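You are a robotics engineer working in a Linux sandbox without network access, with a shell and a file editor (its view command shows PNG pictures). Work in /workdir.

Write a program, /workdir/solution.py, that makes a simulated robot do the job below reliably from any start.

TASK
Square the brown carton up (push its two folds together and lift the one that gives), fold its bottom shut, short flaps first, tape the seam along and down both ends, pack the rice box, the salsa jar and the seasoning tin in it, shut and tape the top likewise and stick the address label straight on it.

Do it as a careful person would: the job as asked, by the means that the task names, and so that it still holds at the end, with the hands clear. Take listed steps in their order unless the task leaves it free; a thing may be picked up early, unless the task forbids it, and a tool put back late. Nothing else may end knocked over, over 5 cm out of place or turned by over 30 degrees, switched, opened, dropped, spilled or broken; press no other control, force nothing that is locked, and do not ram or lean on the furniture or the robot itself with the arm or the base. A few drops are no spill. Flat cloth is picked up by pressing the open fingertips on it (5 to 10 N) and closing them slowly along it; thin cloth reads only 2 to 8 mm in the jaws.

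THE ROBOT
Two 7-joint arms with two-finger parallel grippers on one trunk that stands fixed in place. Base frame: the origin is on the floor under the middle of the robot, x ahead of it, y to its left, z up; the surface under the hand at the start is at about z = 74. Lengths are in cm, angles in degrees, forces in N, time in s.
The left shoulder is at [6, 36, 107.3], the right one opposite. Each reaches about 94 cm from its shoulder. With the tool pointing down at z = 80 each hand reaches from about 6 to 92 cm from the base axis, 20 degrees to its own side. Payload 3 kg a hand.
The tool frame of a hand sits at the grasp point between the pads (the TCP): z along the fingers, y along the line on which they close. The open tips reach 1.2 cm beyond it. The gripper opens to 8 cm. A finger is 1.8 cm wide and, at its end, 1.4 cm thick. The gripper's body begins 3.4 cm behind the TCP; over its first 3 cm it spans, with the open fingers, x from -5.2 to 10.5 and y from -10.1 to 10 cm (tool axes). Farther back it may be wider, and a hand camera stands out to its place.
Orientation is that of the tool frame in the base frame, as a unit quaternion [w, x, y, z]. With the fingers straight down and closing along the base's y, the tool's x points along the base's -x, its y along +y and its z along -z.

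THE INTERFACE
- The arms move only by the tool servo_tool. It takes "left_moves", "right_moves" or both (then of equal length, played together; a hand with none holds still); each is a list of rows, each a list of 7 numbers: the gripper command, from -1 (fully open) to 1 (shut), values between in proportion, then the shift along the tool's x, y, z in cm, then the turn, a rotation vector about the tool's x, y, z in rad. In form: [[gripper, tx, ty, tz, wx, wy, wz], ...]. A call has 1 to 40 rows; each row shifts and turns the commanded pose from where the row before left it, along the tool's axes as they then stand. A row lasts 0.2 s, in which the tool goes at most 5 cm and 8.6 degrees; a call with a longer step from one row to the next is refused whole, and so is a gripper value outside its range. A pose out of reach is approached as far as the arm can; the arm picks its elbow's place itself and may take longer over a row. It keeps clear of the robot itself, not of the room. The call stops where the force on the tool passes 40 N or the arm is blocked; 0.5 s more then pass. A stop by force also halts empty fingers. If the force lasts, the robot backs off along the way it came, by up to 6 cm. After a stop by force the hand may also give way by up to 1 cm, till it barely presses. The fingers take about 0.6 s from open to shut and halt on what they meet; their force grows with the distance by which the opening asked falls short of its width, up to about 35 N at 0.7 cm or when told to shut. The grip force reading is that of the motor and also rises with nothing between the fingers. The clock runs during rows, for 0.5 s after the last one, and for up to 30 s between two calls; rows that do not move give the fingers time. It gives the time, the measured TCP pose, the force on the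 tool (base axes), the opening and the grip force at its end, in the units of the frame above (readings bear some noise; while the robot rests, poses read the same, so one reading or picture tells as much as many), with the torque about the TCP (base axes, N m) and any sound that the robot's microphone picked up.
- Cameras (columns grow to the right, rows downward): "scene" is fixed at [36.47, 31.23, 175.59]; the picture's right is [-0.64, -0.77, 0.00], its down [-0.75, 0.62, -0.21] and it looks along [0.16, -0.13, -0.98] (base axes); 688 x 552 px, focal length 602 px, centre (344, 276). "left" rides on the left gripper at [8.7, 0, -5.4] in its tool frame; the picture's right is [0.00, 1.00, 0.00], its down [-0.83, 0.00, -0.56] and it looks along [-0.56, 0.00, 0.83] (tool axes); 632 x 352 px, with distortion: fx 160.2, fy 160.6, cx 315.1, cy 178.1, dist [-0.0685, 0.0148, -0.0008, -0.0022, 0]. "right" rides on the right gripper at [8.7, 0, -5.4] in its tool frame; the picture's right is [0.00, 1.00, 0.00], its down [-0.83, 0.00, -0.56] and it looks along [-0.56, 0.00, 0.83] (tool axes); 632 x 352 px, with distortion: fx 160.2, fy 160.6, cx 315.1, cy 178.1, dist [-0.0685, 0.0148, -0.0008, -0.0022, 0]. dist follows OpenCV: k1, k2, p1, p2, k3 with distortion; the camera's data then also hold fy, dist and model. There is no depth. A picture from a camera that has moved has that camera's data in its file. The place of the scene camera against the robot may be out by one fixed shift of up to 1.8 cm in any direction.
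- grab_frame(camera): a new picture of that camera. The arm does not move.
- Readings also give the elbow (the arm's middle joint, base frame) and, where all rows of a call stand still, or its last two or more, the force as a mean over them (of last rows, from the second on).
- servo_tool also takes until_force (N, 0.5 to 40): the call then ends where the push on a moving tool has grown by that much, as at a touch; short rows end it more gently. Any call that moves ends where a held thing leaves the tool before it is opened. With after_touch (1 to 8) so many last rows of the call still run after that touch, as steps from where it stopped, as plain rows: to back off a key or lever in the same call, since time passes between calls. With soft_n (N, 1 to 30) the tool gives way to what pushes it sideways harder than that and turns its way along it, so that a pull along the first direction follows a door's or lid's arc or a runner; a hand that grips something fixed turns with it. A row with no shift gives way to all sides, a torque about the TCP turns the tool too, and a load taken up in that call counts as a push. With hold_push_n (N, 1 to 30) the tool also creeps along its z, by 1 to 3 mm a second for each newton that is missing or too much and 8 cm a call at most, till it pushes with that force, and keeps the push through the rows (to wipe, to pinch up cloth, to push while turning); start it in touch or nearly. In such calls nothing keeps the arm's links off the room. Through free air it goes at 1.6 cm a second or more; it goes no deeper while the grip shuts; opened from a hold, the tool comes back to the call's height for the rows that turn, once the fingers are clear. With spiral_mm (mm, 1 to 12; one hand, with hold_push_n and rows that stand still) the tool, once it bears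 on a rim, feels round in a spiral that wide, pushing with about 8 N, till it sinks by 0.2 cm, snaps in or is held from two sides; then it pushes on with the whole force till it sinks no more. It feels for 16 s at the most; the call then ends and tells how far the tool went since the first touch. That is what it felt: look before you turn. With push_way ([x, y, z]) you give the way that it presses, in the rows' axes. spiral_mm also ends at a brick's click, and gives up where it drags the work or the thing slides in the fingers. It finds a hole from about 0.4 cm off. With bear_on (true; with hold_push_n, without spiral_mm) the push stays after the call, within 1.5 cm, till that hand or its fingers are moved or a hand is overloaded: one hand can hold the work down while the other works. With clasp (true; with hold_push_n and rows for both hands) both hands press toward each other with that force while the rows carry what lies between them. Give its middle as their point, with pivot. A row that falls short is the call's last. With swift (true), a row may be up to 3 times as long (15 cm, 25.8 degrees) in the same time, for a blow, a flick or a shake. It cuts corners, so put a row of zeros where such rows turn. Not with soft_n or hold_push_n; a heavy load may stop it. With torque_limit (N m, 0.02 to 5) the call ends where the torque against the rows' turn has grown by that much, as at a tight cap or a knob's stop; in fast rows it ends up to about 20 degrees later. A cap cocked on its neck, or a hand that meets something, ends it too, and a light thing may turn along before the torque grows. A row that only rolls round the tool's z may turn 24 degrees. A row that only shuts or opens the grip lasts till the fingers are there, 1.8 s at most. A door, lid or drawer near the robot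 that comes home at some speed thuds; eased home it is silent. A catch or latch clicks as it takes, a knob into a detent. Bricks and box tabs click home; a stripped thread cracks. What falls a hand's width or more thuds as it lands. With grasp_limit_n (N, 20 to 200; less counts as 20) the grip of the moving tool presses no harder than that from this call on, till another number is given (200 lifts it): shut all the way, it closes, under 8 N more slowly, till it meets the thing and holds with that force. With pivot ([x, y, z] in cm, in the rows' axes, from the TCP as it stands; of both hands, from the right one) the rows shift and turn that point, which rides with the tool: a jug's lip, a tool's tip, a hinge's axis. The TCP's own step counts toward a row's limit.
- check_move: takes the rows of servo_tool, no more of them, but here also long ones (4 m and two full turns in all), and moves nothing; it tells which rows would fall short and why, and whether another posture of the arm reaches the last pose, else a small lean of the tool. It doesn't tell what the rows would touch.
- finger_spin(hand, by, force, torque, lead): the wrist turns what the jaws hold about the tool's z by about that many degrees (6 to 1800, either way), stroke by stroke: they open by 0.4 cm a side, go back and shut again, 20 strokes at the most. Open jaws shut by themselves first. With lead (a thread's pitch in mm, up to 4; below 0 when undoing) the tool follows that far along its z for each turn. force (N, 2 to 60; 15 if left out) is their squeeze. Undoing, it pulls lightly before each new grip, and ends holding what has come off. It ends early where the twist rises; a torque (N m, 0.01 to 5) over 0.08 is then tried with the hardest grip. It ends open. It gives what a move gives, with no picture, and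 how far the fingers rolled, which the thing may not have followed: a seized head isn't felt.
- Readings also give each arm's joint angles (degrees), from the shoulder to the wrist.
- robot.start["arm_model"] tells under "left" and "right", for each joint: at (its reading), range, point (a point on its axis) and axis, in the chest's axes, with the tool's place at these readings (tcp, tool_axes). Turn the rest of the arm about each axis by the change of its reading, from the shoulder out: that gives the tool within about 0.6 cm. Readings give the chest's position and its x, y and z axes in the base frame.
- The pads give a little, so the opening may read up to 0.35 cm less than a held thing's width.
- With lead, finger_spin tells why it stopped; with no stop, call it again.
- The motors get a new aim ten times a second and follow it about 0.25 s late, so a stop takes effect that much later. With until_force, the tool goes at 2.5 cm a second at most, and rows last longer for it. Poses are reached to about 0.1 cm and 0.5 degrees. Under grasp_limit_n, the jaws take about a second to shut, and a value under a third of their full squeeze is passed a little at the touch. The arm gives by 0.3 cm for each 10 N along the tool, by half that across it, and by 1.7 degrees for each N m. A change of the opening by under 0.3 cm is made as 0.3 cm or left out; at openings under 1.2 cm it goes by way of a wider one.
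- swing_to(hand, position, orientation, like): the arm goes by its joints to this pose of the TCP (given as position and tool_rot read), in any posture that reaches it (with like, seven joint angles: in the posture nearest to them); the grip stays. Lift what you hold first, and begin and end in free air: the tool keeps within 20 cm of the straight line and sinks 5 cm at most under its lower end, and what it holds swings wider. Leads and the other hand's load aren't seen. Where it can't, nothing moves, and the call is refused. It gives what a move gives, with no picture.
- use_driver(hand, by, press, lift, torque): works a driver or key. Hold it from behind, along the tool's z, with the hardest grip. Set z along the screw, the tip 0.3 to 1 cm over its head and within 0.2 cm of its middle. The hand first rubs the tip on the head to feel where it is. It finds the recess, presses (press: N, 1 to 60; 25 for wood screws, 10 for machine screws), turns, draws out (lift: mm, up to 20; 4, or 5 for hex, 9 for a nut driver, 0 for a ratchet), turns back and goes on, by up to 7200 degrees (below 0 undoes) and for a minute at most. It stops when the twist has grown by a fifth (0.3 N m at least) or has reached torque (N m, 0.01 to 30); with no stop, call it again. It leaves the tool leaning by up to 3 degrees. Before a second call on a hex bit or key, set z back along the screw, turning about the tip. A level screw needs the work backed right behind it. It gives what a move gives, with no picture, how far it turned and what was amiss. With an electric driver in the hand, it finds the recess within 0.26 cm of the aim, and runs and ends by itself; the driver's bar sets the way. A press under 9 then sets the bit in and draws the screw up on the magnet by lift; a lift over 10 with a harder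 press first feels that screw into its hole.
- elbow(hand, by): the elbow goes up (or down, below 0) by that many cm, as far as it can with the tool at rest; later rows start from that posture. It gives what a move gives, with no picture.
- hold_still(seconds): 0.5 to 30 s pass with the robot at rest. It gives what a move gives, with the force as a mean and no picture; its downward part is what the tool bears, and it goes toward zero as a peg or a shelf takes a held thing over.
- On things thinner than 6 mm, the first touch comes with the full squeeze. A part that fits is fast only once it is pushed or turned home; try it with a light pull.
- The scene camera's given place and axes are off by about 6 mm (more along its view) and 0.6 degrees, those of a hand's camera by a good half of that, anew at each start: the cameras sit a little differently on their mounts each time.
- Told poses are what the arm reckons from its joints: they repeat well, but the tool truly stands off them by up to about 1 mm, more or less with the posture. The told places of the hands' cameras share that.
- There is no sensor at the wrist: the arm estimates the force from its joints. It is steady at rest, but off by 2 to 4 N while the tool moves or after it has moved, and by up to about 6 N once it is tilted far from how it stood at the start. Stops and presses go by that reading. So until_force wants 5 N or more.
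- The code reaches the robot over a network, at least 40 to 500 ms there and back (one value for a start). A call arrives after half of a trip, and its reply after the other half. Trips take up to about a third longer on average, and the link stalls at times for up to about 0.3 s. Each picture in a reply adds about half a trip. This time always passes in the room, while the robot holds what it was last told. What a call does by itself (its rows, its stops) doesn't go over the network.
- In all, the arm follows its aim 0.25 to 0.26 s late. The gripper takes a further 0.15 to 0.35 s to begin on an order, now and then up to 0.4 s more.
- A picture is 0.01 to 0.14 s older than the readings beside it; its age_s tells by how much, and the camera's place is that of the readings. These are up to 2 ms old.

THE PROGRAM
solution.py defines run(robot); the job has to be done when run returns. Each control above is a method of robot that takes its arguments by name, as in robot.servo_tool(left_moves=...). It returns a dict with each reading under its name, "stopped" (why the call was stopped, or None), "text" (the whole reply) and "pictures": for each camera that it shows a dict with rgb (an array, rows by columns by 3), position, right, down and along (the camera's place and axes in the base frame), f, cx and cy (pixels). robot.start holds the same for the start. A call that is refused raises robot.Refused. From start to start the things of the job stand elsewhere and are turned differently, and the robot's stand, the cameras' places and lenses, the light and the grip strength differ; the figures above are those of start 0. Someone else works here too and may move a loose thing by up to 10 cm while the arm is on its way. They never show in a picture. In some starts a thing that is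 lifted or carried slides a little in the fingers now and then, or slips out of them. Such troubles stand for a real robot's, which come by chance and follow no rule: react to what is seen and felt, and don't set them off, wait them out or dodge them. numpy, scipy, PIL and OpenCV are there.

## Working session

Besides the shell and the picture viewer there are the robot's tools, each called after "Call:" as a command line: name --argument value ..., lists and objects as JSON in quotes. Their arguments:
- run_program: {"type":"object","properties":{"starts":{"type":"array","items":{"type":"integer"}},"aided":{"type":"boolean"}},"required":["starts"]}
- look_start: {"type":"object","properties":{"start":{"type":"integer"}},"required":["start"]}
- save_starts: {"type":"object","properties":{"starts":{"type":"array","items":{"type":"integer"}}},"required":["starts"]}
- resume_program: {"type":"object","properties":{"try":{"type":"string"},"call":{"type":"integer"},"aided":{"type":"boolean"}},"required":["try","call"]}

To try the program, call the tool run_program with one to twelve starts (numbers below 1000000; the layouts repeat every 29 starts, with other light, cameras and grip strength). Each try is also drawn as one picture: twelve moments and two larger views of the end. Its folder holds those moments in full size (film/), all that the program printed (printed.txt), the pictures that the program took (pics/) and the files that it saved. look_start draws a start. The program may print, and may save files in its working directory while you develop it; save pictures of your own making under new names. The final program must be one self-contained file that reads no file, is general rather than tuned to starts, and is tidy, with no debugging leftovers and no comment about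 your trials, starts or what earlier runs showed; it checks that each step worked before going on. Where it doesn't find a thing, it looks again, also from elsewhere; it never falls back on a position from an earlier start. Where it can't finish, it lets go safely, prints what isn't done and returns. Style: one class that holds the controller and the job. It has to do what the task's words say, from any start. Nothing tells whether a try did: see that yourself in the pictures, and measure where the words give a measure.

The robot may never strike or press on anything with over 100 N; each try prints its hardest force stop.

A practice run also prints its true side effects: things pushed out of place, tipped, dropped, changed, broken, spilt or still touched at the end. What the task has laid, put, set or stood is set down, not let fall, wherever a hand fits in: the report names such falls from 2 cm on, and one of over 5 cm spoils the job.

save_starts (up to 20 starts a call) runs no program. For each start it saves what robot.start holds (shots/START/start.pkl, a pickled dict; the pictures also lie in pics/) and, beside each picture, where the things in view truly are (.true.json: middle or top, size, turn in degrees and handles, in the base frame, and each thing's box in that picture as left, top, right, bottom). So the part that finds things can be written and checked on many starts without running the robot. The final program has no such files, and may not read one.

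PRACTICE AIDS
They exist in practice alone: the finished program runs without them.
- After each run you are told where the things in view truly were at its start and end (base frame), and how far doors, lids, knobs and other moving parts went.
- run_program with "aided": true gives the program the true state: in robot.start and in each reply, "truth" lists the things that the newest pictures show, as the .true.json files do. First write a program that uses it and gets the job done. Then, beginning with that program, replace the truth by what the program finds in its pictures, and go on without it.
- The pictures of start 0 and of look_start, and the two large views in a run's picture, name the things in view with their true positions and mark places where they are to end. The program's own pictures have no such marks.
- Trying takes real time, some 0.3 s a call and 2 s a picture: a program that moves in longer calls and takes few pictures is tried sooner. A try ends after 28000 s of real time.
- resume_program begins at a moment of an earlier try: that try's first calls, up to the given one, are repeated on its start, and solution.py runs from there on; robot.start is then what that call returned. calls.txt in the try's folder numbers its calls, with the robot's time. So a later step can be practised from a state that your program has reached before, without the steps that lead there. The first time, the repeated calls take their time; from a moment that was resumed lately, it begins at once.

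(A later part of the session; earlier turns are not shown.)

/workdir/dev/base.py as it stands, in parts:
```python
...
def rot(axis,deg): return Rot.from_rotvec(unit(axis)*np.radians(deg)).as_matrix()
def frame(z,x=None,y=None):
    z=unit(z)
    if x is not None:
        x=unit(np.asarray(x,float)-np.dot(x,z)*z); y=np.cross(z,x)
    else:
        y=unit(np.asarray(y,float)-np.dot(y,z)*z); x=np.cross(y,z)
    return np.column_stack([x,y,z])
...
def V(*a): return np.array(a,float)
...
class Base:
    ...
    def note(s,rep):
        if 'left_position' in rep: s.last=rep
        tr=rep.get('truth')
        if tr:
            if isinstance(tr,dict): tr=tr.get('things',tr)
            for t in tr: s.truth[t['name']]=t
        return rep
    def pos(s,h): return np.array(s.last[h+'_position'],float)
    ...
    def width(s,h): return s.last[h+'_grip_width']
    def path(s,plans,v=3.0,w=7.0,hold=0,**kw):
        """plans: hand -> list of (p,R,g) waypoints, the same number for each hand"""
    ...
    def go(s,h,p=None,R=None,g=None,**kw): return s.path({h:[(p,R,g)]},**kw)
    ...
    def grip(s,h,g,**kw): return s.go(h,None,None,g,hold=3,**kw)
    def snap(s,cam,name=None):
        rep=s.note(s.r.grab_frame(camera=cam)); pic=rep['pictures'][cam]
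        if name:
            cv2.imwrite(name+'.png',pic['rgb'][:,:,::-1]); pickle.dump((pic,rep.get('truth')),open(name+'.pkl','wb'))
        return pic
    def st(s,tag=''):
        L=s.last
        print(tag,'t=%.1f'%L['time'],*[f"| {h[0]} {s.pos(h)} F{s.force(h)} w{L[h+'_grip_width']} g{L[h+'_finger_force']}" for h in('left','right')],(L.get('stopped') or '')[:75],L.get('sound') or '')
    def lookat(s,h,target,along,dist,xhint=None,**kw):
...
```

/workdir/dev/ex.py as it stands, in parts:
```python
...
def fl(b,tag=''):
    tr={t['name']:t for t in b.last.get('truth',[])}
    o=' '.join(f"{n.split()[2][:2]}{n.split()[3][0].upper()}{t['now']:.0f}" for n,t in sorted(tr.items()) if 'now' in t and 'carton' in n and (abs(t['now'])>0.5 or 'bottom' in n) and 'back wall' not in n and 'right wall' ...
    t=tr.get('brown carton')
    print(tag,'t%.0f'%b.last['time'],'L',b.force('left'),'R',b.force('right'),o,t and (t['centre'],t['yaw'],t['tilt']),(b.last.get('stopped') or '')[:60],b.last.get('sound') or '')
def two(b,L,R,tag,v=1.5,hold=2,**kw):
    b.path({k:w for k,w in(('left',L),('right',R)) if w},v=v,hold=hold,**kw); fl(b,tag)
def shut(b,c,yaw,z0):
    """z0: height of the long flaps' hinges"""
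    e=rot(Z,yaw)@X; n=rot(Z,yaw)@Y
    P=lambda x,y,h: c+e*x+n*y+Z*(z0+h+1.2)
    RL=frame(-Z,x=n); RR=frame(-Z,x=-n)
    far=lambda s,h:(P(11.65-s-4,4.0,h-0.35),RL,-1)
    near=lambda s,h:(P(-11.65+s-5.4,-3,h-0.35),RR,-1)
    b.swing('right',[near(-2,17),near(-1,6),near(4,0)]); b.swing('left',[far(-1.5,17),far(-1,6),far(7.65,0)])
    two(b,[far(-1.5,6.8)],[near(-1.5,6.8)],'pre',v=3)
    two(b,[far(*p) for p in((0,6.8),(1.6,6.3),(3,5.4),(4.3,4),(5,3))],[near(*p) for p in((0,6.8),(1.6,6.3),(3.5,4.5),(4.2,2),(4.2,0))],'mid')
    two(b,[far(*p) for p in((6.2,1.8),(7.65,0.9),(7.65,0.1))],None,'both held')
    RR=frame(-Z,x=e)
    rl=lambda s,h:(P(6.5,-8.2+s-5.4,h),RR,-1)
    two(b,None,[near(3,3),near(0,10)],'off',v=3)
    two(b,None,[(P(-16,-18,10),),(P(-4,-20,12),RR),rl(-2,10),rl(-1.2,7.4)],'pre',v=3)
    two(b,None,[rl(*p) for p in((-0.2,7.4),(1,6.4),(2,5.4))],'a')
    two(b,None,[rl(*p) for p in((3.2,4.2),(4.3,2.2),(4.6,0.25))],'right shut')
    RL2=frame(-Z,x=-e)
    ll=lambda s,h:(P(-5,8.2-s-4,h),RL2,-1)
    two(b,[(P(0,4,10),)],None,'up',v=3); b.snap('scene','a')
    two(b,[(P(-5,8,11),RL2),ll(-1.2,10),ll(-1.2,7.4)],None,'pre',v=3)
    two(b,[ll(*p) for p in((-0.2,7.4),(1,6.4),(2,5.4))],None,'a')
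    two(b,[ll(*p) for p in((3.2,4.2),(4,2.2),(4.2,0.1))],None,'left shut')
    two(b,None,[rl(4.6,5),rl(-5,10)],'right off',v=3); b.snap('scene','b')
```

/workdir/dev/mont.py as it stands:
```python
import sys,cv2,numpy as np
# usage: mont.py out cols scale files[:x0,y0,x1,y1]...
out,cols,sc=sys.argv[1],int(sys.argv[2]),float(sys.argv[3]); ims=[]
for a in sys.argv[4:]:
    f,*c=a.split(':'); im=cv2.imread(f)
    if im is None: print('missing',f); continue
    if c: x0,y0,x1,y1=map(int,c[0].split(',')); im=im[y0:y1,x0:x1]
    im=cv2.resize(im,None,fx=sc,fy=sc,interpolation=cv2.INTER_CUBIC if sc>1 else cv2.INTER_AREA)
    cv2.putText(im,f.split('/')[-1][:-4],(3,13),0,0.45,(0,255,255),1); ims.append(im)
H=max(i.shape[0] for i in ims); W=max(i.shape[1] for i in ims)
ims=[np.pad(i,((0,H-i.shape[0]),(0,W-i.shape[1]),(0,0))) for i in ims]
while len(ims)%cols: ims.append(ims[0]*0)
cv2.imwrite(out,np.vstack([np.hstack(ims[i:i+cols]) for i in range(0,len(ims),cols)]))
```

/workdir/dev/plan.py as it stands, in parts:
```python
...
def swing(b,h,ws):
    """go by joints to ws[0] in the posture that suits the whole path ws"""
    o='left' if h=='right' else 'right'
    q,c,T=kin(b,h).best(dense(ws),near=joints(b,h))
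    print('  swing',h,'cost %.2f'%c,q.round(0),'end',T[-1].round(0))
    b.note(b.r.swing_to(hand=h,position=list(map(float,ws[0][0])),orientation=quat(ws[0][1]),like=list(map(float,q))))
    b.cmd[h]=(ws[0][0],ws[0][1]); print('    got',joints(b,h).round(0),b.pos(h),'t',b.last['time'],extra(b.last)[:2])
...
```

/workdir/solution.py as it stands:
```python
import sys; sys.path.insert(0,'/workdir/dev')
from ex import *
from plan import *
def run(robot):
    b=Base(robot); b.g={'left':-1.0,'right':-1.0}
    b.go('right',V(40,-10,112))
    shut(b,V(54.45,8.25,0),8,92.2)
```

Call:
resume_program --try "019_start28" --call 24 --aided true

```text
start 28: the program ran to its end; ended at 102 s after 8 calls; force stops 1, the hardest at 43 N; side effects: parcel left bottom is still touched; parcel right bottom is still touched; picture: runs/022_start28/film.png
truly, at the start (base frame, cm): brown carton middle [51.5, 24.0, 74.2], turned -90.0 degrees; rice box middle [50.7, 58.5, 77.6], turned -49.0 degrees; brown carton inside top [47.0, 24.0, 82.3], turned -90.0 degrees; salsa jar middle [41.0, -9.8, 77.5], turned -90.0 degrees; seasoning tin middle [65.2, 42.9, 77.7], turned -22.0 degrees; address label middle [62.0, 53.0, 81.5], turned -90.0 degrees; brown carton back wall middle [51.5, 8.0, 75.1], turned to 178.0 degrees (shut 90.0, open 0.0); brown carton back bottom flap middle [42.4, 8.0, 75.1], turned to 0.0 degrees (shut 90.0, open 0.0); brown carton back top flap middle [60.6, 8.0, 75.1], turned to 0.0 degrees (shut 90.0, open 0.0); brown carton front bottom flap middle [42.4, 24.0, 74.2], turned to 0.0 degrees (shut 90.0, open 0.0); brown carton left wall middle [51.5, 27.5, 74.8], turned to 2.0 degrees (shut 90.0, open 0.0); brown carton left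 bottom flap middle [42.7, 27.5, 74.8], turned to 0.0 degrees (shut 90.0, open 0.0); label feeder middle [64.6, 53.0, 77.7], turned -90.0 degrees; brown carton front top flap middle [60.6, 24.0, 74.2], turned to 0.0 degrees (shut 90.0, open 0.0); brown carton left top flap middle [60.2, 27.5, 74.8], turned to 0.0 degrees (shut 90.0, open 0.0); red tape gun middle [55.4, -18.1, 76.9], turned 10.0 degrees
truly, at the end (base frame, cm): brown carton middle [50.5, 16.6, 87.1], turned -170.0 degrees; rice box middle [50.7, 58.5, 77.6], turned -49.0 degrees; salsa jar middle [41.0, -9.8, 77.5], turned -90.0 degrees; seasoning tin middle [65.2, 42.9, 77.7], turned -22.0 degrees; address label middle [62.0, 53.0, 81.5], turned -90.0 degrees; brown carton front bottom flap middle [50.5, 16.7, 96.3], turned to -1.4 degrees (shut 90.0, open 0.0); brown carton right bottom flap middle [44.7, 7.3, 92.7], turned to 77.5 degrees (shut 90.0, open 0.0); brown carton left bottom flap middle [59.8, 9.8, 91.9], turned to 88.8 degrees (shut 90.0, open 0.0); brown carton back bottom flap middle [54.0, 0.5, 96.3], turned to -0.4 degrees (shut 90.0, open 0.0); brown carton back wall middle [54.0, 0.6, 87.1], turned to 88.0 degrees (shut 90.0, open 0.0); brown carton front top flap middle [50.6, 16.5, 78.0], turned to 1.7 degrees (shut 90.0, open 0.0); brown carton left top flap middle [63.8, 10.6, 78.4], turned to 0.0 degrees (shut 90.0, open 0.0); brown carton back top flap middle [54.0, 0.6, 78.0], turned to -0.0 degrees (shut 90.0, open 0.0); red tape gun middle [55.4, -18.1, 76.9], turned 10.0 degrees; leaflet middle [92.9, 16.0, 87.3], turned -90.0 degrees; label feeder middle [64.6, 53.0, 77.7], turned -90.0 degrees
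truly, parts that move: brown carton back wall turns from 90 (shut) to 0 (open) degrees: 178 at the start, 87.7 to 178 on the way, 88 at the end; brown carton back bottom flap turns from 90 (shut) to 0 (open) degrees: 0 at the start, -0.4 to 0 on the way, -0.4 at the end; brown carton back top flap turns from 90 (shut) to 0 (open) degrees: 0 at the start, 0 to 0 on the way, -0 at the end; brown carton front bottom flap turns from 90 (shut) to 0 (open) degrees: 0 at the start, -1.5 to 0 on the way, -1.4 at the end; brown carton left wall turns from 90 (shut) to 0 (open) degrees: 2 at the start, 2 to 92.3 on the way, 92.1 at the end; brown carton left bottom flap turns from 90 (shut) to 0 (open) degrees: 0 at the start, 0 to 89.9 on the way, 88.8 at the end; brown carton front top flap turns from 90 (shut) to 0 (open) degrees: 0 at the start, 0 to 1.7 on the way, 1.7 at the end; brown carton left top flap turns from 90 (shut) to 0 (open) degrees: 0 at the start, 0 to 0 on the way, 0 at the end
  swing right cost 0.28 [  0. -17.  48. 127.  14.  66. -57.] end [ -4.  15.  52. 129. -17.  43. -38.]
    got [  0. -17.  48. 126.  14.  66. -57.] [ 35.99   2.71 110.07] t 88.8 []
  swing left cost 0.25 [-21.  14.  47. 101. -11.  70. -53.] end [-21.  14.  48. 129. -15.  42. -45.]
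    got [-20.  14.  46. 101. -11.  70. -53.] [ 62.95  13.44 110.06] t 91.4 []
pre t93 L [ 0.5 -1.  -1.7] R [-1.2  1.9  0.6] baB-0 frB0 leB0 leW88 riB0 riT1 ([53.6, 16.4, 87.1], -172.0, 90)  
mid t97 L [3.3 0.4 6.8] R [1.8 1.1 4.2] baB-0 frB-2 frT1 leB42 leW92 riB89 riT1 ([50.8, 16.0, 87.1], -170.0, 90)  
both held t99 L [1.9 0.1 2.6] R [-1.4  0.   4.1] baB-0 frB-2 frT1 leB89 leW92 riB90 riT1 ([50.5, 16.1, 87.1], -169.0, 90)  
STOP t=101.5 | l [53.67 12.85 93.15] F[3.  0.2 1. ] w8.0 g0.1 | r [42.57  2.07 94.41] F[0.1 1.  1.8] w8.0 g0.1 stopped in row 9 (left hand): the force on the tool passed its limit at 43  
stopped in row 9 (left hand): the force on the tool passed its limit at 43 N (the readings are from after the stop) (hand on the other arm); the commanded pose is now the measured one
```

```bash
cd /workdir && python3 - <<'EOF'
s=open('/workdir/dev/ex.py').read()
s=s.replace("""    two(b,[far(*p) for p in((0,6.8),(1.6,6.3),(3,5.4),(4.3,4),(5,3))],[near(*p) for p in((0,6.8),(1.6,6.3),(3.5,4.5),(4.2,2),(4.2,0))],'mid')
    two(b,[far(*p) for p in((6.2,1.8),(7.65,0.9),(7.65,0.1))],None,'both held')
    RR=frame(-Z,x=e)
    rl=lambda s,h:(P(6.5,-8.2+s-5.4,h),RR,-1)""","""    arc=((0,7),(1.2,6.6),(2.6,5.7),(4,4),(5,2),(5.2,0))
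    two(b,[far(*p) for p in arc],[near(*p) for p in arc],'mid')
    two(b,[far(5.6,0.7),far(7.65,0.7),far(7.65,0.1)],[near(5.2,-0.3)]*3,'both held')
    RR2=frame(-Z,x=e)
    rl=lambda s,h:(P(6.5,-8.2+s-5.4,h),RR2,-1)""")
s=s.replace("(P(-4,-20,12),RR),","(P(-4,-20,12),RR2),")
open('/workdir/dev/ex.py','w').write(s)
EOF
```

```text
(no output)
```

Call:
resume_program --try "019_start28" --call 24 --aided true

```text
start 28: the program ran to its end; ended at 111 s after 10 calls; force stops 0; side effects: parcel left bottom is still touched; parcel back bottom is still touched; parcel right bottom is still touched; picture: runs/023_start28/film.png
truly, at the start (base frame, cm): brown carton middle [51.5, 24.0, 74.2], turned -90.0 degrees; rice box middle [50.7, 58.5, 77.6], turned -49.0 degrees; brown carton inside top [47.0, 24.0, 82.3], turned -90.0 degrees; salsa jar middle [41.0, -9.8, 77.5], turned -90.0 degrees; seasoning tin middle [65.2, 42.9, 77.7], turned -22.0 degrees; address label middle [62.0, 53.0, 81.5], turned -90.0 degrees; brown carton back wall middle [51.5, 8.0, 75.1], turned to 178.0 degrees (shut 90.0, open 0.0); brown carton back bottom flap middle [42.4, 8.0, 75.1], turned to 0.0 degrees (shut 90.0, open 0.0); brown carton back top flap middle [60.6, 8.0, 75.1], turned to 0.0 degrees (shut 90.0, open 0.0); brown carton front bottom flap middle [42.4, 24.0, 74.2], turned to 0.0 degrees (shut 90.0, open 0.0); brown carton left wall middle [51.5, 27.5, 74.8], turned to 2.0 degrees (shut 90.0, open 0.0); brown carton left bottom flap middle [42.7, 27.5, 74.8], turned to 0.0 degrees (shut 90.0, open 0.0); label feeder middle [64.6, 53.0, 77.7], turned -90.0 degrees; brown carton front top flap middle [60.6, 24.0, 74.2], turned to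 0.0 degrees (shut 90.0, open 0.0); brown carton left top flap middle [60.2, 27.5, 74.8], turned to 0.0 degrees (shut 90.0, open 0.0); red tape gun middle [55.4, -18.1, 76.9], turned 10.0 degrees
truly, at the end (base frame, cm): brown carton middle [51.9, 18.9, 87.0], turned -167.0 degrees; rice box middle [50.7, 58.5, 77.6], turned -49.0 degrees; salsa jar middle [41.0, -9.8, 77.5], turned -90.0 degrees; seasoning tin middle [65.2, 42.9, 77.7], turned -22.0 degrees; address label middle [62.0, 53.0, 81.5], turned -90.0 degrees; brown carton left bottom flap middle [60.9, 12.8, 91.8], turned to 87.9 degrees (shut 90.0, open 0.0); brown carton front bottom flap middle [51.9, 19.0, 96.1], turned to 0.0 degrees (shut 90.0, open 0.0); brown carton back bottom flap middle [54.6, 4.8, 95.6], turned to 29.0 degrees (shut 90.0, open 0.0); brown carton right bottom flap middle [46.1, 9.0, 91.8], turned to 88.4 degrees (shut 90.0, open 0.0); brown carton back wall middle [55.1, 2.9, 87.0], turned to 92.4 degrees (shut 90.0, open 0.0); brown carton left wall middle [64.9, 13.6, 87.0], turned to 87.6 degrees (shut 90.0, open 0.0); brown carton right wall middle [42.1, 8.2, 87.0], turned to 87.6 degrees (shut 90.0, open 0.0); brown carton front top flap middle [52.1, 18.1, 77.9], turned to 12.7 degrees (shut 90.0, open 0.0); brown carton back top flap middle [55.3, 2.1, 78.0], turned to -11.2 degrees (shut 90.0, open 0.0); brown carton left top flap middle [64.9, 13.6, 78.2], turned to 0.0 degrees (shut 90.0, open 0.0); red tape gun middle [55.4, -18.1, 76.9], turned 10.0 degrees
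truly, parts that move: brown carton back wall turns from 90 (shut) to 0 (open) degrees: 178 at the start, 88.4 to 178 on the way, 92.4 at the end; brown carton back bottom flap turns from 90 (shut) to 0 (open) degrees: 0 at the start, -0.3 to 29 on the way, 29 at the end; brown carton back top flap turns from 90 (shut) to 0 (open) degrees: 0 at the start, -11.2 to 0.9 on the way, -11.2 at the end; brown carton front bottom flap turns from 90 (shut) to 0 (open) degrees: 0 at the start, 0 to 0 on the way, 0 at the end; brown carton left wall turns from 90 (shut) to 0 (open) degrees: 2 at the start, 2 to 91.6 on the way, 87.6 at the end; brown carton left bottom flap turns from 90 (shut) to 0 (open) degrees: 0 at the start, 0 to 89.9 on the way, 87.9 at the end; brown carton front top flap turns from 90 (shut) to 0 (open) degrees: 0 at the start, -0.1 to 12.7 on the way, 12.7 at the end; brown carton left top flap turns from 90 (shut) to 0 (open) degrees: 0 at the start, 0 to 0 on the way, 0 at the end
  swing right cost 0.28 [  0. -17.  48. 127.  14.  66. -57.] end [ -4.  15.  52. 129. -17.  43. -38.]
    got [  0. -17.  48. 126.  14.  66. -56.] [ 35.96   2.66 110.1 ] t 88.7 []
  swing left cost 0.25 [-21.  14.  47. 101. -11.  70. -53.] end [-21.  14.  48. 129. -15.  42. -45.]
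    got [-20.  14.  46. 101. -11.  69. -53.] [ 62.95  13.49 109.99] t 91.3 []
pre t93 L [ 0.8 -0.7  0. ] R [0.4 1.5 1.4] baB-0 frB0 leB0 leW88 riB0 riT1 ([53.6, 16.4, 87.1], -172.0, 90)  
mid t97 L [-0.4 -0.2  4. ] R [1.1 0.5 3.5] baB-0 frB0 leB89 leW90 riB90 riT1 ([53.2, 16.4, 87.1], -172.0, 90)  
both held t99 L [ 0.6 -0.4  1.4] R [-1.5  0.1  5.6] baB-0 frB0 leB90 leW92 riB93 riT1 ([52.5, 16.4, 87.1], -171.0, 90)  
off t101 L [ 0.7 -0.3  1.9] R [-1.3  2.5 -0.7] baB-0 baT1 frB0 leB89 leW92 riB90 ([52.5, 16.3, 87.1], -171.0, 90)  
pre t107 L [ 0.5 -1.3  3.4] R [-0.3  1.9  1.3] baB-0 baT1 frB0 leB89 leW92 riB90 ([52.5, 16.3, 87.1], -171.0, 90)  
a t109 L [0.5 1.1 3.2] R [ 0.5 -2.   5.9] baB12 baT-1 frB0 frT2 leB89 leW91 riB89 ([52.4, 16.7, 87.1], -170.0, 90)  
  !! short right [62.14  0.24 93.65] [62.38  0.5  95.39] [7.9, 30.5, 28.3, 98.1, -13.9, 53.6, -147.4] []
```

```bash
cd /workdir
cat >> dev/ex.py <<'EOF'
def shut2(b,c,yaw,z0):
    e=rot(Z,yaw)@X; n=rot(Z,yaw)@Y
    def S(s,h):
        out=[]
        for sg in(1,-1):
            R=rot(Z,-10)@frame(-Z,x=sg*n); inw=-sg*e; k=np.sign(R[:,1]@inw)
            out.append((c+sg*e*(11.65-s)+Z*(z0-0.35+h)-R@V(0,5.4*k,1.2),R,-1))
        return out
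    def Lg(s,h):
        out=[]
        for sg in(1,-1):
            R=rot(e,-sg*20)@frame(-Z,x=sg*n)
            out.append((c+sg*n*(8.2-s)+Z*(z0+h)-R@V(-0.9,0,1.2),R,-1))
        return out
    def mv(f,pts,tag,**kw):
        ws=[f(*p) for p in pts]; two(b,[w[0] for w in ws],[w[1] for w in ws],tag,**kw)
    for i,h in((1,'right'),(0,'left')): b.swing(h,[S(-2,17)[i],S(-2,6)[i],S(3,-4)[i],Lg(-2,10)[i],Lg(4,0)[i]])
    mv(S,[(-1.5,7)],'pre',v=3)
    mv(S,[(0,7),(1.2,6.6),(2.6,5.2),(3.6,3),(3.8,0)],'90')
    mv(S,[(3.8,-2),(3.4,-3.7)],'150')
    mv(S,[(2.7,-3.8)],'165')
    mv(S,[(3.6,-3.5),(3.8,0),(3,4),(0,12)],'rel',v=2.5)
    two(b,[(c+e*14+n*14+Z*(z0+13),),Lg(-5,12)[0]],[(c-e*14-n*14+Z*(z0+13),),Lg(-5,12)[1]],'x',v=3)
    mv(Lg,[(-1.5,7)],'pre',v=3)
    mv(Lg,[(0,7),(1.2,6.6),(2.6,5.7)],'a'); mv(Lg,[(3.6,4.5)],'b'); mv(Lg,[(4.3,2.5),(4.5,0.3)],'90')
    mv(Lg,[(4,4),(-1,9),(-8,12)],'rel',v=3)
EOF
sed -i 's/shut(b/shut2(b/' solution.py
```

```text
(no output)
```

Call:
resume_program --try "019_start28" --call 24 --aided true

```text
start 28: the program ran to its end; ended at 115 s after 14 calls; force stops 0; side effects: none; picture: runs/024_start28/film.png
truly, at the start (base frame, cm): brown carton middle [51.5, 24.0, 74.2], turned -90.0 degrees; rice box middle [50.7, 58.5, 77.6], turned -49.0 degrees; brown carton inside top [47.0, 24.0, 82.3], turned -90.0 degrees; salsa jar middle [41.0, -9.8, 77.5], turned -90.0 degrees; seasoning tin middle [65.2, 42.9, 77.7], turned -22.0 degrees; address label middle [62.0, 53.0, 81.5], turned -90.0 degrees; brown carton back wall middle [51.5, 8.0, 75.1], turned to 178.0 degrees (shut 90.0, open 0.0); brown carton back bottom flap middle [42.4, 8.0, 75.1], turned to 0.0 degrees (shut 90.0, open 0.0); brown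 carton back top flap middle [60.6, 8.0, 75.1], turned to 0.0 degrees (shut 90.0, open 0.0); brown carton front bottom flap middle [42.4, 24.0, 74.2], turned to 0.0 degrees (shut 90.0, open 0.0); brown carton left wall middle [51.5, 27.5, 74.8], turned to 2.0 degrees (shut 90.0, open 0.0); brown carton left bottom flap middle [42.7, 27.5, 74.8], turned to 0.0 degrees (shut 90.0, open 0.0); label feeder middle [64.6, 53.0, 77.7], turned -90.0 degrees; brown carton front top flap middle [60.6, 24.0, 74.2], turned to 0.0 degrees (shut 90.0, open 0.0); brown carton left top flap middle [60.2, 27.5, 74.8], turned to 0.0 degrees (shut 90.0, open 0.0); red tape gun middle [55.4, -18.1, 76.9], turned 10.0 degrees
truly, at the end (base frame, cm): brown carton middle [54.1, 16.4, 87.1], turned -172.0 degrees; rice box middle [50.7, 58.5, 77.6], turned -49.0 degrees; brown carton inside top [55.2, 8.3, 91.6], turned -172.0 degrees; salsa jar middle [41.0, -9.8, 77.5], turned -90.0 degrees; seasoning tin middle [65.2, 42.9, 77.7], turned -22.0 degrees; address label middle [62.0, 53.0, 81.5], turned -90.0 degrees; brown carton back bottom flap middle [55.3, 3.0, 95.1], turned to 45.6 degrees (shut 90.0, open 0.0); brown carton front bottom flap middle [54.5, 13.6, 95.1], turned to 45.7 degrees (shut 90.0, open 0.0); brown carton back wall middle [55.7, 0.1, 87.1], turned to 92.4 degrees (shut 90.0, open 0.0); brown carton right bottom flap middle [47.4, 7.1, 91.9], turned to 88.9 degrees (shut 90.0, open 0.0); brown carton left bottom flap middle [62.4, 9.5, 91.9], turned to 88.9 degrees (shut 90.0, open 0.0); brown carton back top flap middle [55.7, 0.1, 78.0], turned to -0.0 degrees (shut 90.0, open 0.0); brown carton front top flap middle [54.1, 16.4, 78.0], turned to 0.9 degrees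 (shut 90.0, open 0.0); red tape gun middle [55.4, -18.1, 76.9], turned 10.0 degrees; brown carton left top flap middle [66.5, 9.9, 78.4], turned to 0.0 degrees (shut 90.0, open 0.0); label feeder middle [64.6, 53.0, 77.7], turned -90.0 degrees
truly, parts that move: brown carton back wall turns from 90 (shut) to 0 (open) degrees: 178 at the start, 92.3 to 178 on the way, 92.4 at the end; brown carton back bottom flap turns from 90 (shut) to 0 (open) degrees: 0 at the start, -0.3 to 90.3 on the way, 45.6 at the end; brown carton back top flap turns from 90 (shut) to 0 (open) degrees: 0 at the start, -0.3 to 0.1 on the way, -0 at the end; brown carton front bottom flap turns from 90 (shut) to 0 (open) degrees: 0 at the start, 0 to 90.3 on the way, 45.7 at the end; brown carton left wall turns from 90 (shut) to 0 (open) degrees: 2 at the start, 2 to 87.7 on the way, 87.6 at the end; brown carton left bottom flap turns from 90 (shut) to 0 (open) degrees: 0 at the start, 0 to 161.9 on the way, 88.9 at the end; brown carton front top flap turns from 90 (shut) to 0 (open) degrees: 0 at the start, 0 to 1.1 on the way, 0.9 at the end; brown carton left top flap turns from 90 (shut) to 0 (open) degrees: 0 at the start, 0 to 0 on the way, 0 at the end
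  swing right cost 0.34 [ -5. -12.  57. 121.  11.  66. -41.] end [-18.  34.  56. 117. -16.  35. -54.]
    got [ -3. -12.  55. 121.  10.  66. -41.] [ 35.51   6.51 110.08] t 88.8 []
  swing left cost 0.25 [  3.  36.  28.  67. -16.  81. -63.] end [-24.   8.  47. 138.  24.  28. -80.]
    got [  4.  36.  27.  66. -16.  82. -64.] [ 73.35   9.94 110.06] t 91.1 []
pre t93 L [ 0.6 -0.1  0.4] R [0.9 2.  0.9] baB-0 frB0 leB0 leW88 riB0 riT1 ([53.6, 16.4, 87.1], -172.0, 90)  
90 t96 L [-1.5 -1.6  5.4] R [3.1 3.2 5.3] baB-0 frB0 leB88 leW88 riB87 riT1 ([53.7, 16.4, 87.1], -172.0, 90)  
150 t98 L [-1.7 -0.7  2.6] R [2.5 1.7 4.4] baB-0 frB0 frT1 leB152 leW88 riB152 riT1 ([53.7, 16.4, 87.1], -172.0, 90)  
165 t99 L [-3.3 -2.4 -0.9] R [2.8 2.4 0.2] baB-0 frB0 leB162 leW83 riB159 riT1 ([54.2, 16.5, 87.1], -173.0, 90)  
rel t102 L [ 1.2 -1.  -0.6] R [-0.8  1.9 -0.5] baB-0 frB0 leB95 leW88 riB96 riT1 ([54.1, 16.5, 87.1], -176.0, 90)  
x t105 L [ 1.9 -0.3 -0.9] R [0.  1.7 1.3] baB-0 frB0 frT1 leB95 leW88 riB96 ([54.1, 16.5, 87.1], -176.0, 90)  
pre t107 L [ 0.8  0.3 -0.1] R [0.5 1.  1.1] baB-0 frB0 frT1 leB95 leW88 riB96 riT1 ([54.1, 16.5, 87.1], -176.0, 90)  
a t109 L [-0.5  6.2  1.6] R [ 0.7 -4.9  3.9] baB24 frB24 frT1 leB94 leW88 riB95 riT1 ([54.1, 16.4, 87.1], -172.0, 90)  
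b t110 L [1.3 3.5 7.8] R [ 0.5 -1.3  8.1] baB38 frB38 frT1 leB94 leW88 riB95 riT1 ([54.1, 16.4, 87.1], -172.0, 90)  
90 t112 L [ 1.4 -4.6 11. ] R [ 0.7  6.1 11.3] baB90 frB90 frT1 leB90 leW88 riB93 riT1 ([54.1, 16.5, 87.1], -172.0, 90)  
rel t115 L [ 1.4 -1.1 -0.3] R [-0.2  1.9  0.4] baB46 frB46 frT1 leB89 leW88 riB89 ([54.1, 16.4, 87.1], -172.0, 90)
```

```bash
cd /workdir
cat >> dev/ex.py <<'EOF'
GU=-4.0
def gun_pose(c,yaw,z0,x,h,phi,y=0):
    """roller centre at x along the seam, h over the hinge plane"""
    e=rot(Z,yaw)@X; n=rot(Z,yaw)@Y; p=np.radians(phi)
    u=e*np.cos(p)-Z*np.sin(p); v=e*np.sin(p)+Z*np.cos(p)
    return (c+e*x+n*y+Z*(z0+h)-u*(14.2-GU)+v*3.45,frame(n,x=-u),1)
def gun_grasp(gc,gyaw):
    u=rot(Z,gyaw)@X; v=rot(Z,gyaw)@Y
    return gc+u*GU-v*1.7,frame(-Z,x=-u)
def hold_pose(c,yaw,z0,x,h,tilt=40):
    e=rot(Z,yaw)@X; n=rot(Z,yaw)@Y
    R=rot(n,-tilt)@frame(-Z,x=-e)
    return (c+e*x+Z*(z0+h)-R@V(0.9*np.sign(tilt),0,1.2),R,-1)
def ft(b,tag,h='right'):
    fl(b,tag); t=[t for t in b.last['truth'] if 'tape' in t['name']]
    print('      T',b.last[h+'_wrist_torque'],'w',b.width(h),[(x['name'],x.get('centre'),x.get('yaw'),x.get('tilt')) for x in t])
EOF
cat > solution.py <<'EOF'
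import sys; sys.path.insert(0,'/workdir/dev')
from ex import *
from plan import *
def run(robot):
    b=Base(robot); b.g={'left':-1.0,'right':-1.0}
    B=(V(54.9,8.25,0),8,92.2)
    G=lambda *a: gun_pose(*B,*a); H=lambda *a: hold_pose(*B,*a)
    p,R=gun_grasp(V(55.4,-18.1,76.9),10)
    b.go('right',b.pos('right')+V(0,-10,3))
    b.swing('right',[(p+Z*25,R),(p,R)])
    b.path({'right':[(p+Z*4,R,-0.2),(p-Z*0.3,R,-0.2)]},v=2); b.st('at')
    b.grip('right',1); b.st('grip'); b.snap('right','g0')
    b.go('right',p+Z*10,hold=3); ft(b,'lifted'); b.snap('right','g1')
    b.go('right',p+Z*35)
    b.swing('left',[H(-8.5,16),H(-8.5,0)])
    pre=G(18,8,90,-18)
    b.swing('right',[pre,G(16,-5,90),G(12,2,90),G(-5,1.3,90),G(-9,1.3,20),G(-13,-8,20),G(-13,-8,60)])
    b.note(robot.hold_still(seconds=1)); ft(b,'posed'); b.snap('right','g2'); b.snap('scene','s2')
    two(b,[H(-8.5,6),H(-8.5,0.3)],None,'held')
    two(b,None,[G(18,0,90),G(15,-5,90)],'pre',v=3); b.snap('right','g3'); b.snap('scene','s3');b.snap('left','l3')
    for x in(13.6,13.1,12.7,12.3):
        b.path({'right':[G(x,-5,90)]},v=1,hold=2); ft(b,x)
    b.snap('right','g4')
EOF
```

```text
(no output)
```

Call:
resume_program --try "024_start28" --call 38 --aided true

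```text
start 28: the program ran to its end; ended at 153 s after 23 calls; force stops 0; side effects: parcel back bottom is still touched; parcel front bottom is still touched; parcel gun is still touched; picture: runs/025_start28/film.png
truly, at the start (base frame, cm): brown carton middle [51.5, 24.0, 74.2], turned -90.0 degrees; rice box middle [50.7, 58.5, 77.6], turned -49.0 degrees; brown carton inside top [47.0, 24.0, 82.3], turned -90.0 degrees; salsa jar middle [41.0, -9.8, 77.5], turned -90.0 degrees; seasoning tin middle [65.2, 42.9, 77.7], turned -22.0 degrees; address label middle [62.0, 53.0, 81.5], turned -90.0 degrees; brown carton back wall middle [51.5, 8.0, 75.1], turned to 178.0 degrees (shut 90.0, open 0.0); brown carton back bottom flap middle [42.4, 8.0, 75.1], turned to 0.0 degrees (shut 90.0, open 0.0); brown carton back top flap middle [60.6, 8.0, 75.1], turned to 0.0 degrees (shut 90.0, open 0.0); brown carton front bottom flap middle [42.4, 24.0, 74.2], turned to 0.0 degrees (shut 90.0, open 0.0); brown carton left wall middle [51.5, 27.5, 74.8], turned to 2.0 degrees (shut 90.0, open 0.0); brown carton left bottom flap middle [42.7, 27.5, 74.8], turned to 0.0 degrees (shut 90.0, open 0.0); label feeder middle [64.6, 53.0, 77.7], turned -90.0 degrees; brown carton front top flap middle [60.6, 24.0, 74.2], turned to 0.0 degrees (shut 90.0, open 0.0); brown carton left top flap middle [60.2, 27.5, 74.8], turned to 0.0 degrees (shut 90.0, open 0.0); red tape gun middle [55.4, -18.1, 76.9], turned 10.0 degrees
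truly, at the end (base frame, cm): brown carton middle [54.0, 16.3, 87.2], turned -172.0 degrees; rice box middle [50.7, 58.5, 77.6], turned -49.0 degrees; brown carton inside top [55.1, 8.2, 91.6], turned -172.0 degrees; salsa jar middle [41.0, -9.8, 77.5], turned -90.0 degrees; seasoning tin middle [65.2, 42.9, 77.7], turned -22.0 degrees; address label middle [62.0, 53.0, 81.5], turned -90.0 degrees; brown carton right bottom flap middle [47.3, 7.0, 91.9], turned to 89.6 degrees (shut 90.0, open 0.0); red tape gun middle [72.5, 10.3, 101.4], turned 26.0 degrees; brown carton right wall middle [43.3, 6.6, 87.1], turned to 87.6 degrees (shut 90.0, open 0.0); brown carton back bottom flap middle [55.0, 4.1, 92.7], turned to 83.2 degrees (shut 90.0, open 0.0); brown carton front bottom flap middle [54.6, 12.3, 92.7], turned to 83.9 degrees (shut 90.0, open 0.0); brown carton back wall middle [55.6, 0.1, 87.2], turned to 92.4 degrees (shut 90.0, open 0.0); brown carton left bottom flap middle [62.3, 9.4, 91.9], turned to 89.6 degrees (shut 90.0, open 0.0); brown carton right top flap middle [43.3, 6.6, 78.4], turned to 0.8 degrees (shut 90.0, open 0.0); brown carton left wall middle [66.4, 9.8, 87.2], turned to 87.6 degrees (shut 90.0, open 0.0); brown carton front top flap middle [54.1, 16.3, 78.1], turned to 1.1 degrees (shut 90.0, open 0.0)
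truly, parts that move: brown carton back wall turns from 90 (shut) to 0 (open) degrees: 178 at the start, 92.3 to 178 on the way, 92.4 at the end; brown carton back bottom flap turns from 90 (shut) to 0 (open) degrees: 0 at the start, -0.3 to 90.3 on the way, 83.2 at the end; brown carton back top flap turns from 90 (shut) to 0 (open) degrees: 0 at the start, -0.3 to 0.7 on the way, 0.6 at the end; brown carton front bottom flap turns from 90 (shut) to 0 (open) degrees: 0 at the start, 0 to 90.3 on the way, 83.9 at the end; brown carton left wall turns from 90 (shut) to 0 (open) degrees: 2 at the start, 2 to 87.7 on the way, 87.6 at the end; brown carton left bottom flap turns from 90 (shut) to 0 (open) degrees: 0 at the start, 0 to 161.9 on the way, 89.6 at the end; brown carton front top flap turns from 90 (shut) to 0 (open) degrees: 0 at the start, 0 to 1.2 on the way, 1.1 at the end; brown carton left top flap turns from 90 (shut) to 0 (open) degrees: 0 at the start, 0 to 0 on the way, 0 at the end
  swing right cost 0.37 [ -2.  -8.  21. 135.   4.  52.   6.] end [  2.  26.  13. 138. -20.  17.  23.]
    got [ -5.  -8.  23. 135.   4.  52.   5.] [ 51.76 -20.46 101.89] t 119.7 []
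at t=123.2 | l [ 51.99  25.53 105.02] F[ 0.2 -0.2 -0.4] w8.0 g0.0 | r [ 51.73 -20.45  76.61] F[-0.5  1.8  0.5] w4.8 g0.1  
grip t=125.2 | l [ 52.    25.52 105.01] F[ 0.4 -0.2 -0.7] w8.0 g0.1 | r [ 51.73 -20.5   76.59] F[-1.8  1.   1.1] w2.19 g31.8  
lifted t128 L [ 0.5 -1.2 -0.5] R [-0.5  2.  -4.7] baB46 frB46 frT1 leB89 leW88 riB89 ([54.1, 16.4, 87.1], -172.0, 90)  
      T [-0.33, 0.06, -0.08] w 2.19 [('red tape gun', [55.4, -18.1, 87.1], 10.0, 1)]
  swing left cost 0.77 [-28. -49.  68. 146.  30.  30.  28.] end [-48. -40. 100. 151.  35.   4.  35.]
    got [-28. -49.  68. 146.  30.  30.  28.] [ 46.42   7.01 109.67] t 134.1 []
  swing right cost 0.43 [-21.  56.  53.  62.  51.  73.  79.] end [-50.  40.  89. 146. 100.  42. -13.]
    got [-20.  56.  52.  62.  52.  73.  79.] [ 78.68  -6.64 118.31] t 137.8 []
posed t140 L [ 2.4 -0.3  0.4] R [ 1.5  1.8 -4.4] baB46 frB46 leB89 leW88 riB89 riT1 ([54.1, 16.4, 87.1], -172.0, 90)  
      T [-0.1, -0.09, 0.26] w 2.19 [('red tape gun', [80.5, -6.7, 114.2], 89.0, 91)]
held t143 L [ 1.7 -0.9 10.7] R [-0.1  1.7 -2.1] baB83 baT1 frB84 frT1 leB90 leW88 riB90 ([54.1, 16.3, 87.1], -172.0, 90)  
pre t146 L [3.5 0.6 9.9] R [ 1.   2.8 -2.6] baB83 baT1 frB84 frT1 leB90 leW88 riB90 ([54.1, 16.4, 87.1], -172.0, 90)  
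13.6 t148 L [3.5 0.  9.6] R [ 1.6  1.8 -2.7] baB83 frB84 frT1 leB90 leW88 riB90 riT1 ([54.1, 16.4, 87.1], -172.0, 90)  
      T [-0.24, -0.11, 0.2] w 2.19 [('red tape gun', [73.6, 10.5, 101.4], 99.0, 90)]
13.1 t150 L [3.6 0.  9.8] R [ 1.8  1.8 -3. ] baB83 frB84 frT1 leB90 leW88 riB90 riT1 ([54.1, 16.4, 87.1], -172.0, 90)  
      T [-0.22, 0.03, 0.25] w 2.19 [('red tape gun', [73.1, 10.5, 101.3], 95.0, 90)]
12.7 t151 L [ 2.2  0.4 10. ] R [ 3.   2.7 -2.5] baB83 frB84 frT1 leB90 leW88 riB90 riT1 ([54.1, 16.4, 87.2], -172.0, 90)  
      T [-0.19, -0.5, 0.19] w 2.19 [('red tape gun', [72.8, 10.4, 101.4], 46.0, 90)]
12.3 t152 L [ 1.   0.1 10.1] R [ 6.8  3.1 -1.8] baB83 frB84 frT1 leB90 leW88 riB90 riT1 ([54.0, 16.3, 87.2], -172.0, 90)  
      T [-0.14, -0.76, 0.37] w 2.19 [('red tape gun', [72.5, 10.3, 101.4], 26.0, 90)]
```

```bash
cd /workdir && R=runs/025_start28; python3 dev/mont.py pics/m.png 2 1.2 $R/g1.png $R/g3.png $R/g4.png $R/l3.png; python3 dev/mont.py pics/m2.png 2 1.0 $R/s2.png $R/s3.png; tail -24 $R/calls.txt | tr '\n' ';'
```

```text
38 114.7 s servo_tool;39 116.2 s servo_tool;40 119.7 s swing_to;41 123.2 s servo_tool;42 125.2 s servo_tool;43 125.4 s grab_frame;44 127.6 s servo_tool;45 127.7 s grab_frame;46 130.3 s servo_tool;47 134.1 s swing_to;48 137.8 s swing_to;49 139.5 s hold_still;50 139.6 s grab_frame;51 139.9 s grab_frame;52 143.3 s servo_tool;53 146.2 s servo_tool;54 146.3 s grab_frame;55 146.6 s grab_frame;56 146.9 s grab_frame;57 148.5 s servo_tool;58 149.7 s servo_tool;59 151.0 s servo_tool;60 152.3 s servo_tool;61 152.4 s grab_frame;
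```

View /workdir/pics/m.png

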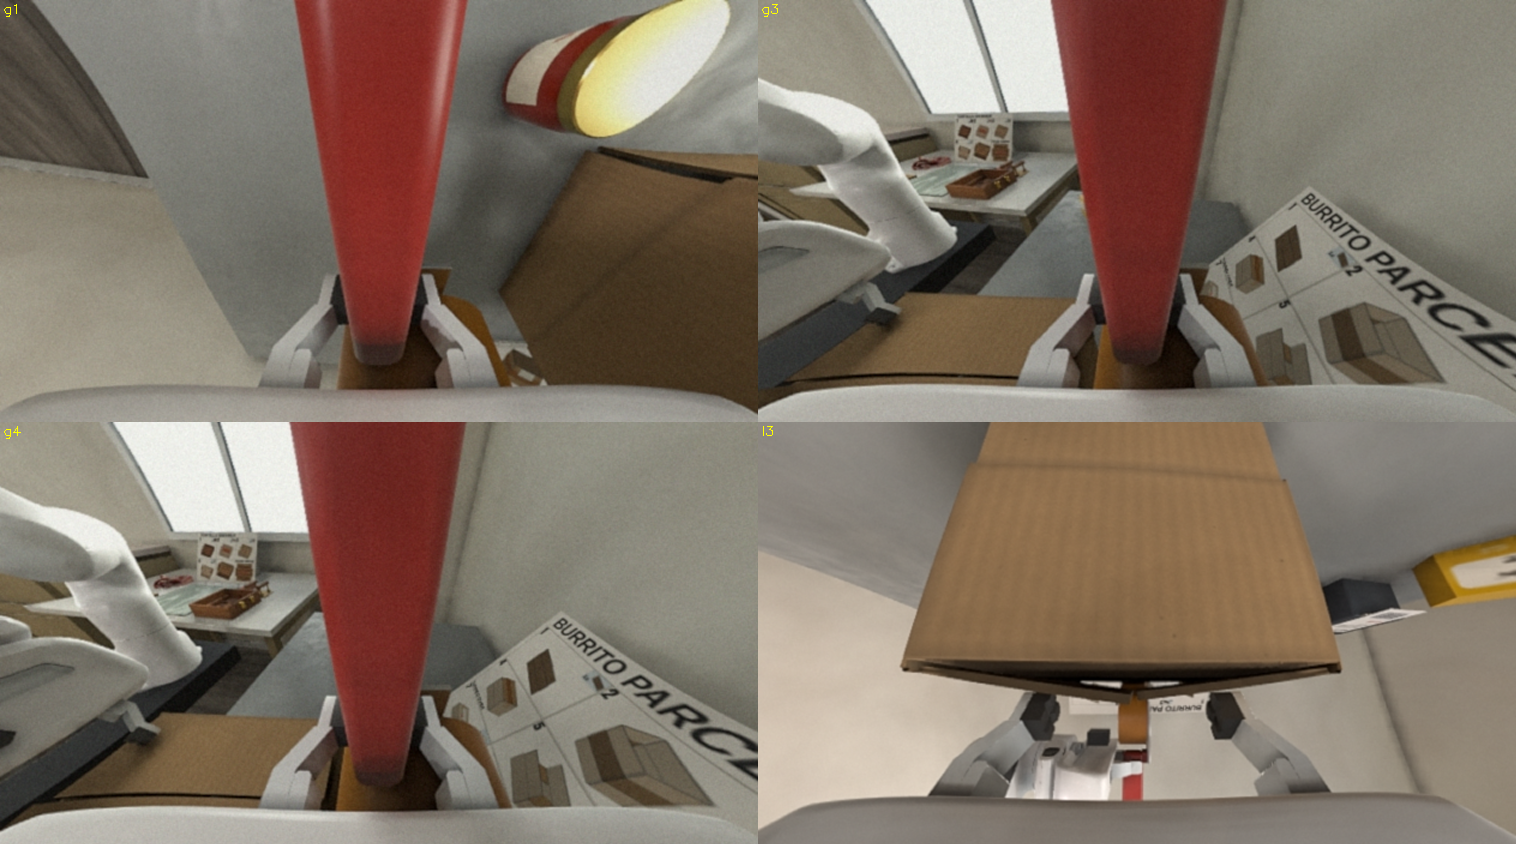

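View /workdir/pics/m2.png

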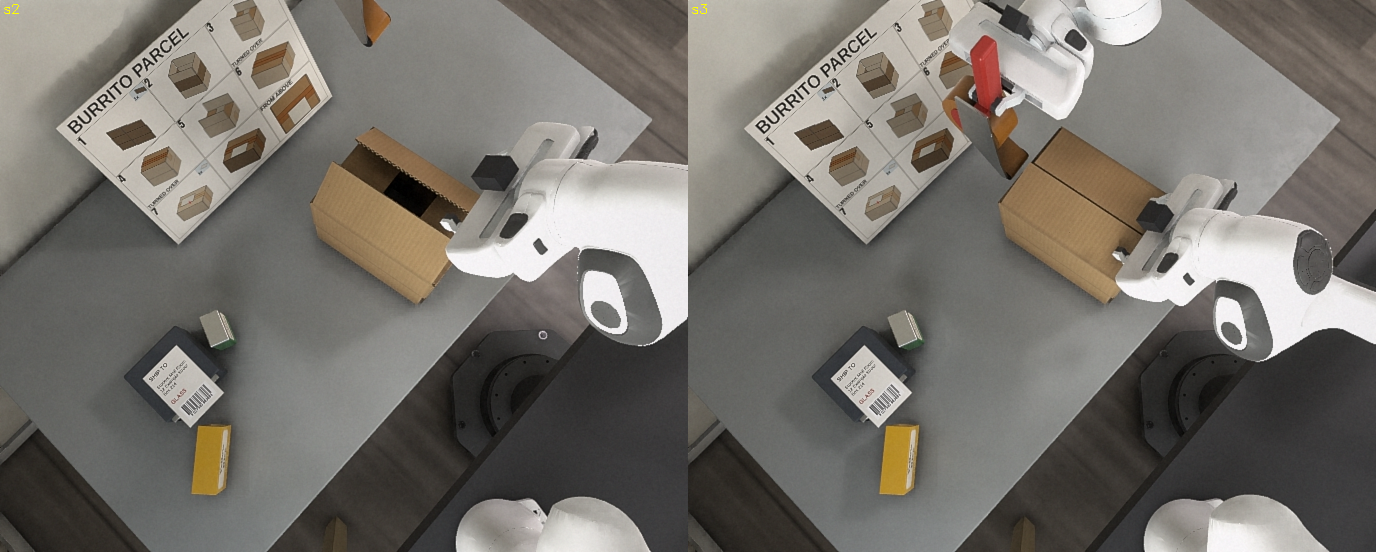

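```bash
cd /workdir
cat > solution.py <<'EOF'
import sys; sys.path.insert(0,'/workdir/dev')
from ex import *
from plan import *
def run(robot):
    b=Base(robot); b.g={'left':-1.0,'right':1.0}
    B=(V(54.9,8.25,0),8,92.2)
    G=lambda *a: gun_pose(*B,*a); H=lambda *a: hold_pose(*B,*a)
    b.cmd['right']=G(12.3,-5,90)[:2]; b.cmd['left']=H(-8.5,0.3)[:2]
    def gg(pts,tag,v=1.0):
        b.path({'right':[G(*p) for p in pts]},v=v,hold=2); ft(b,tag)
    two(b,[H(-8.5,-0.35)],None,'held')
    gg([(12.3,-2.5,90)],'up'); gg([(12.3,-0.3,90)],'up'); b.snap('scene','s1')
    gg([(12.1,0.5,90),(11.5,0.95,90),(10.5,1.0,90)],'corner',v=0.5); b.snap('scene','s2')
    gg([(5,1.0,90)],'top'); b.snap('scene','s3');b.snap('right','r3')
    gg([(-3,1.0,90)],'top'); b.snap('scene','s4');b.snap('right','r4')
    two(b,[H(-8.5,3)],None,'let go')
    two(b,[(b.cmd['left'][0]+V(-3,20,10),)],None,'away',v=3); b.snap('scene','s5')
    p,R=b.lookat('left',V(60,9,92),V(0.1,-0.8,-0.5),25,xhint=-Z)
    b.swing('left',[(p,R)]); b.snap('left','l5')
EOF
```

```text
(no output)
```

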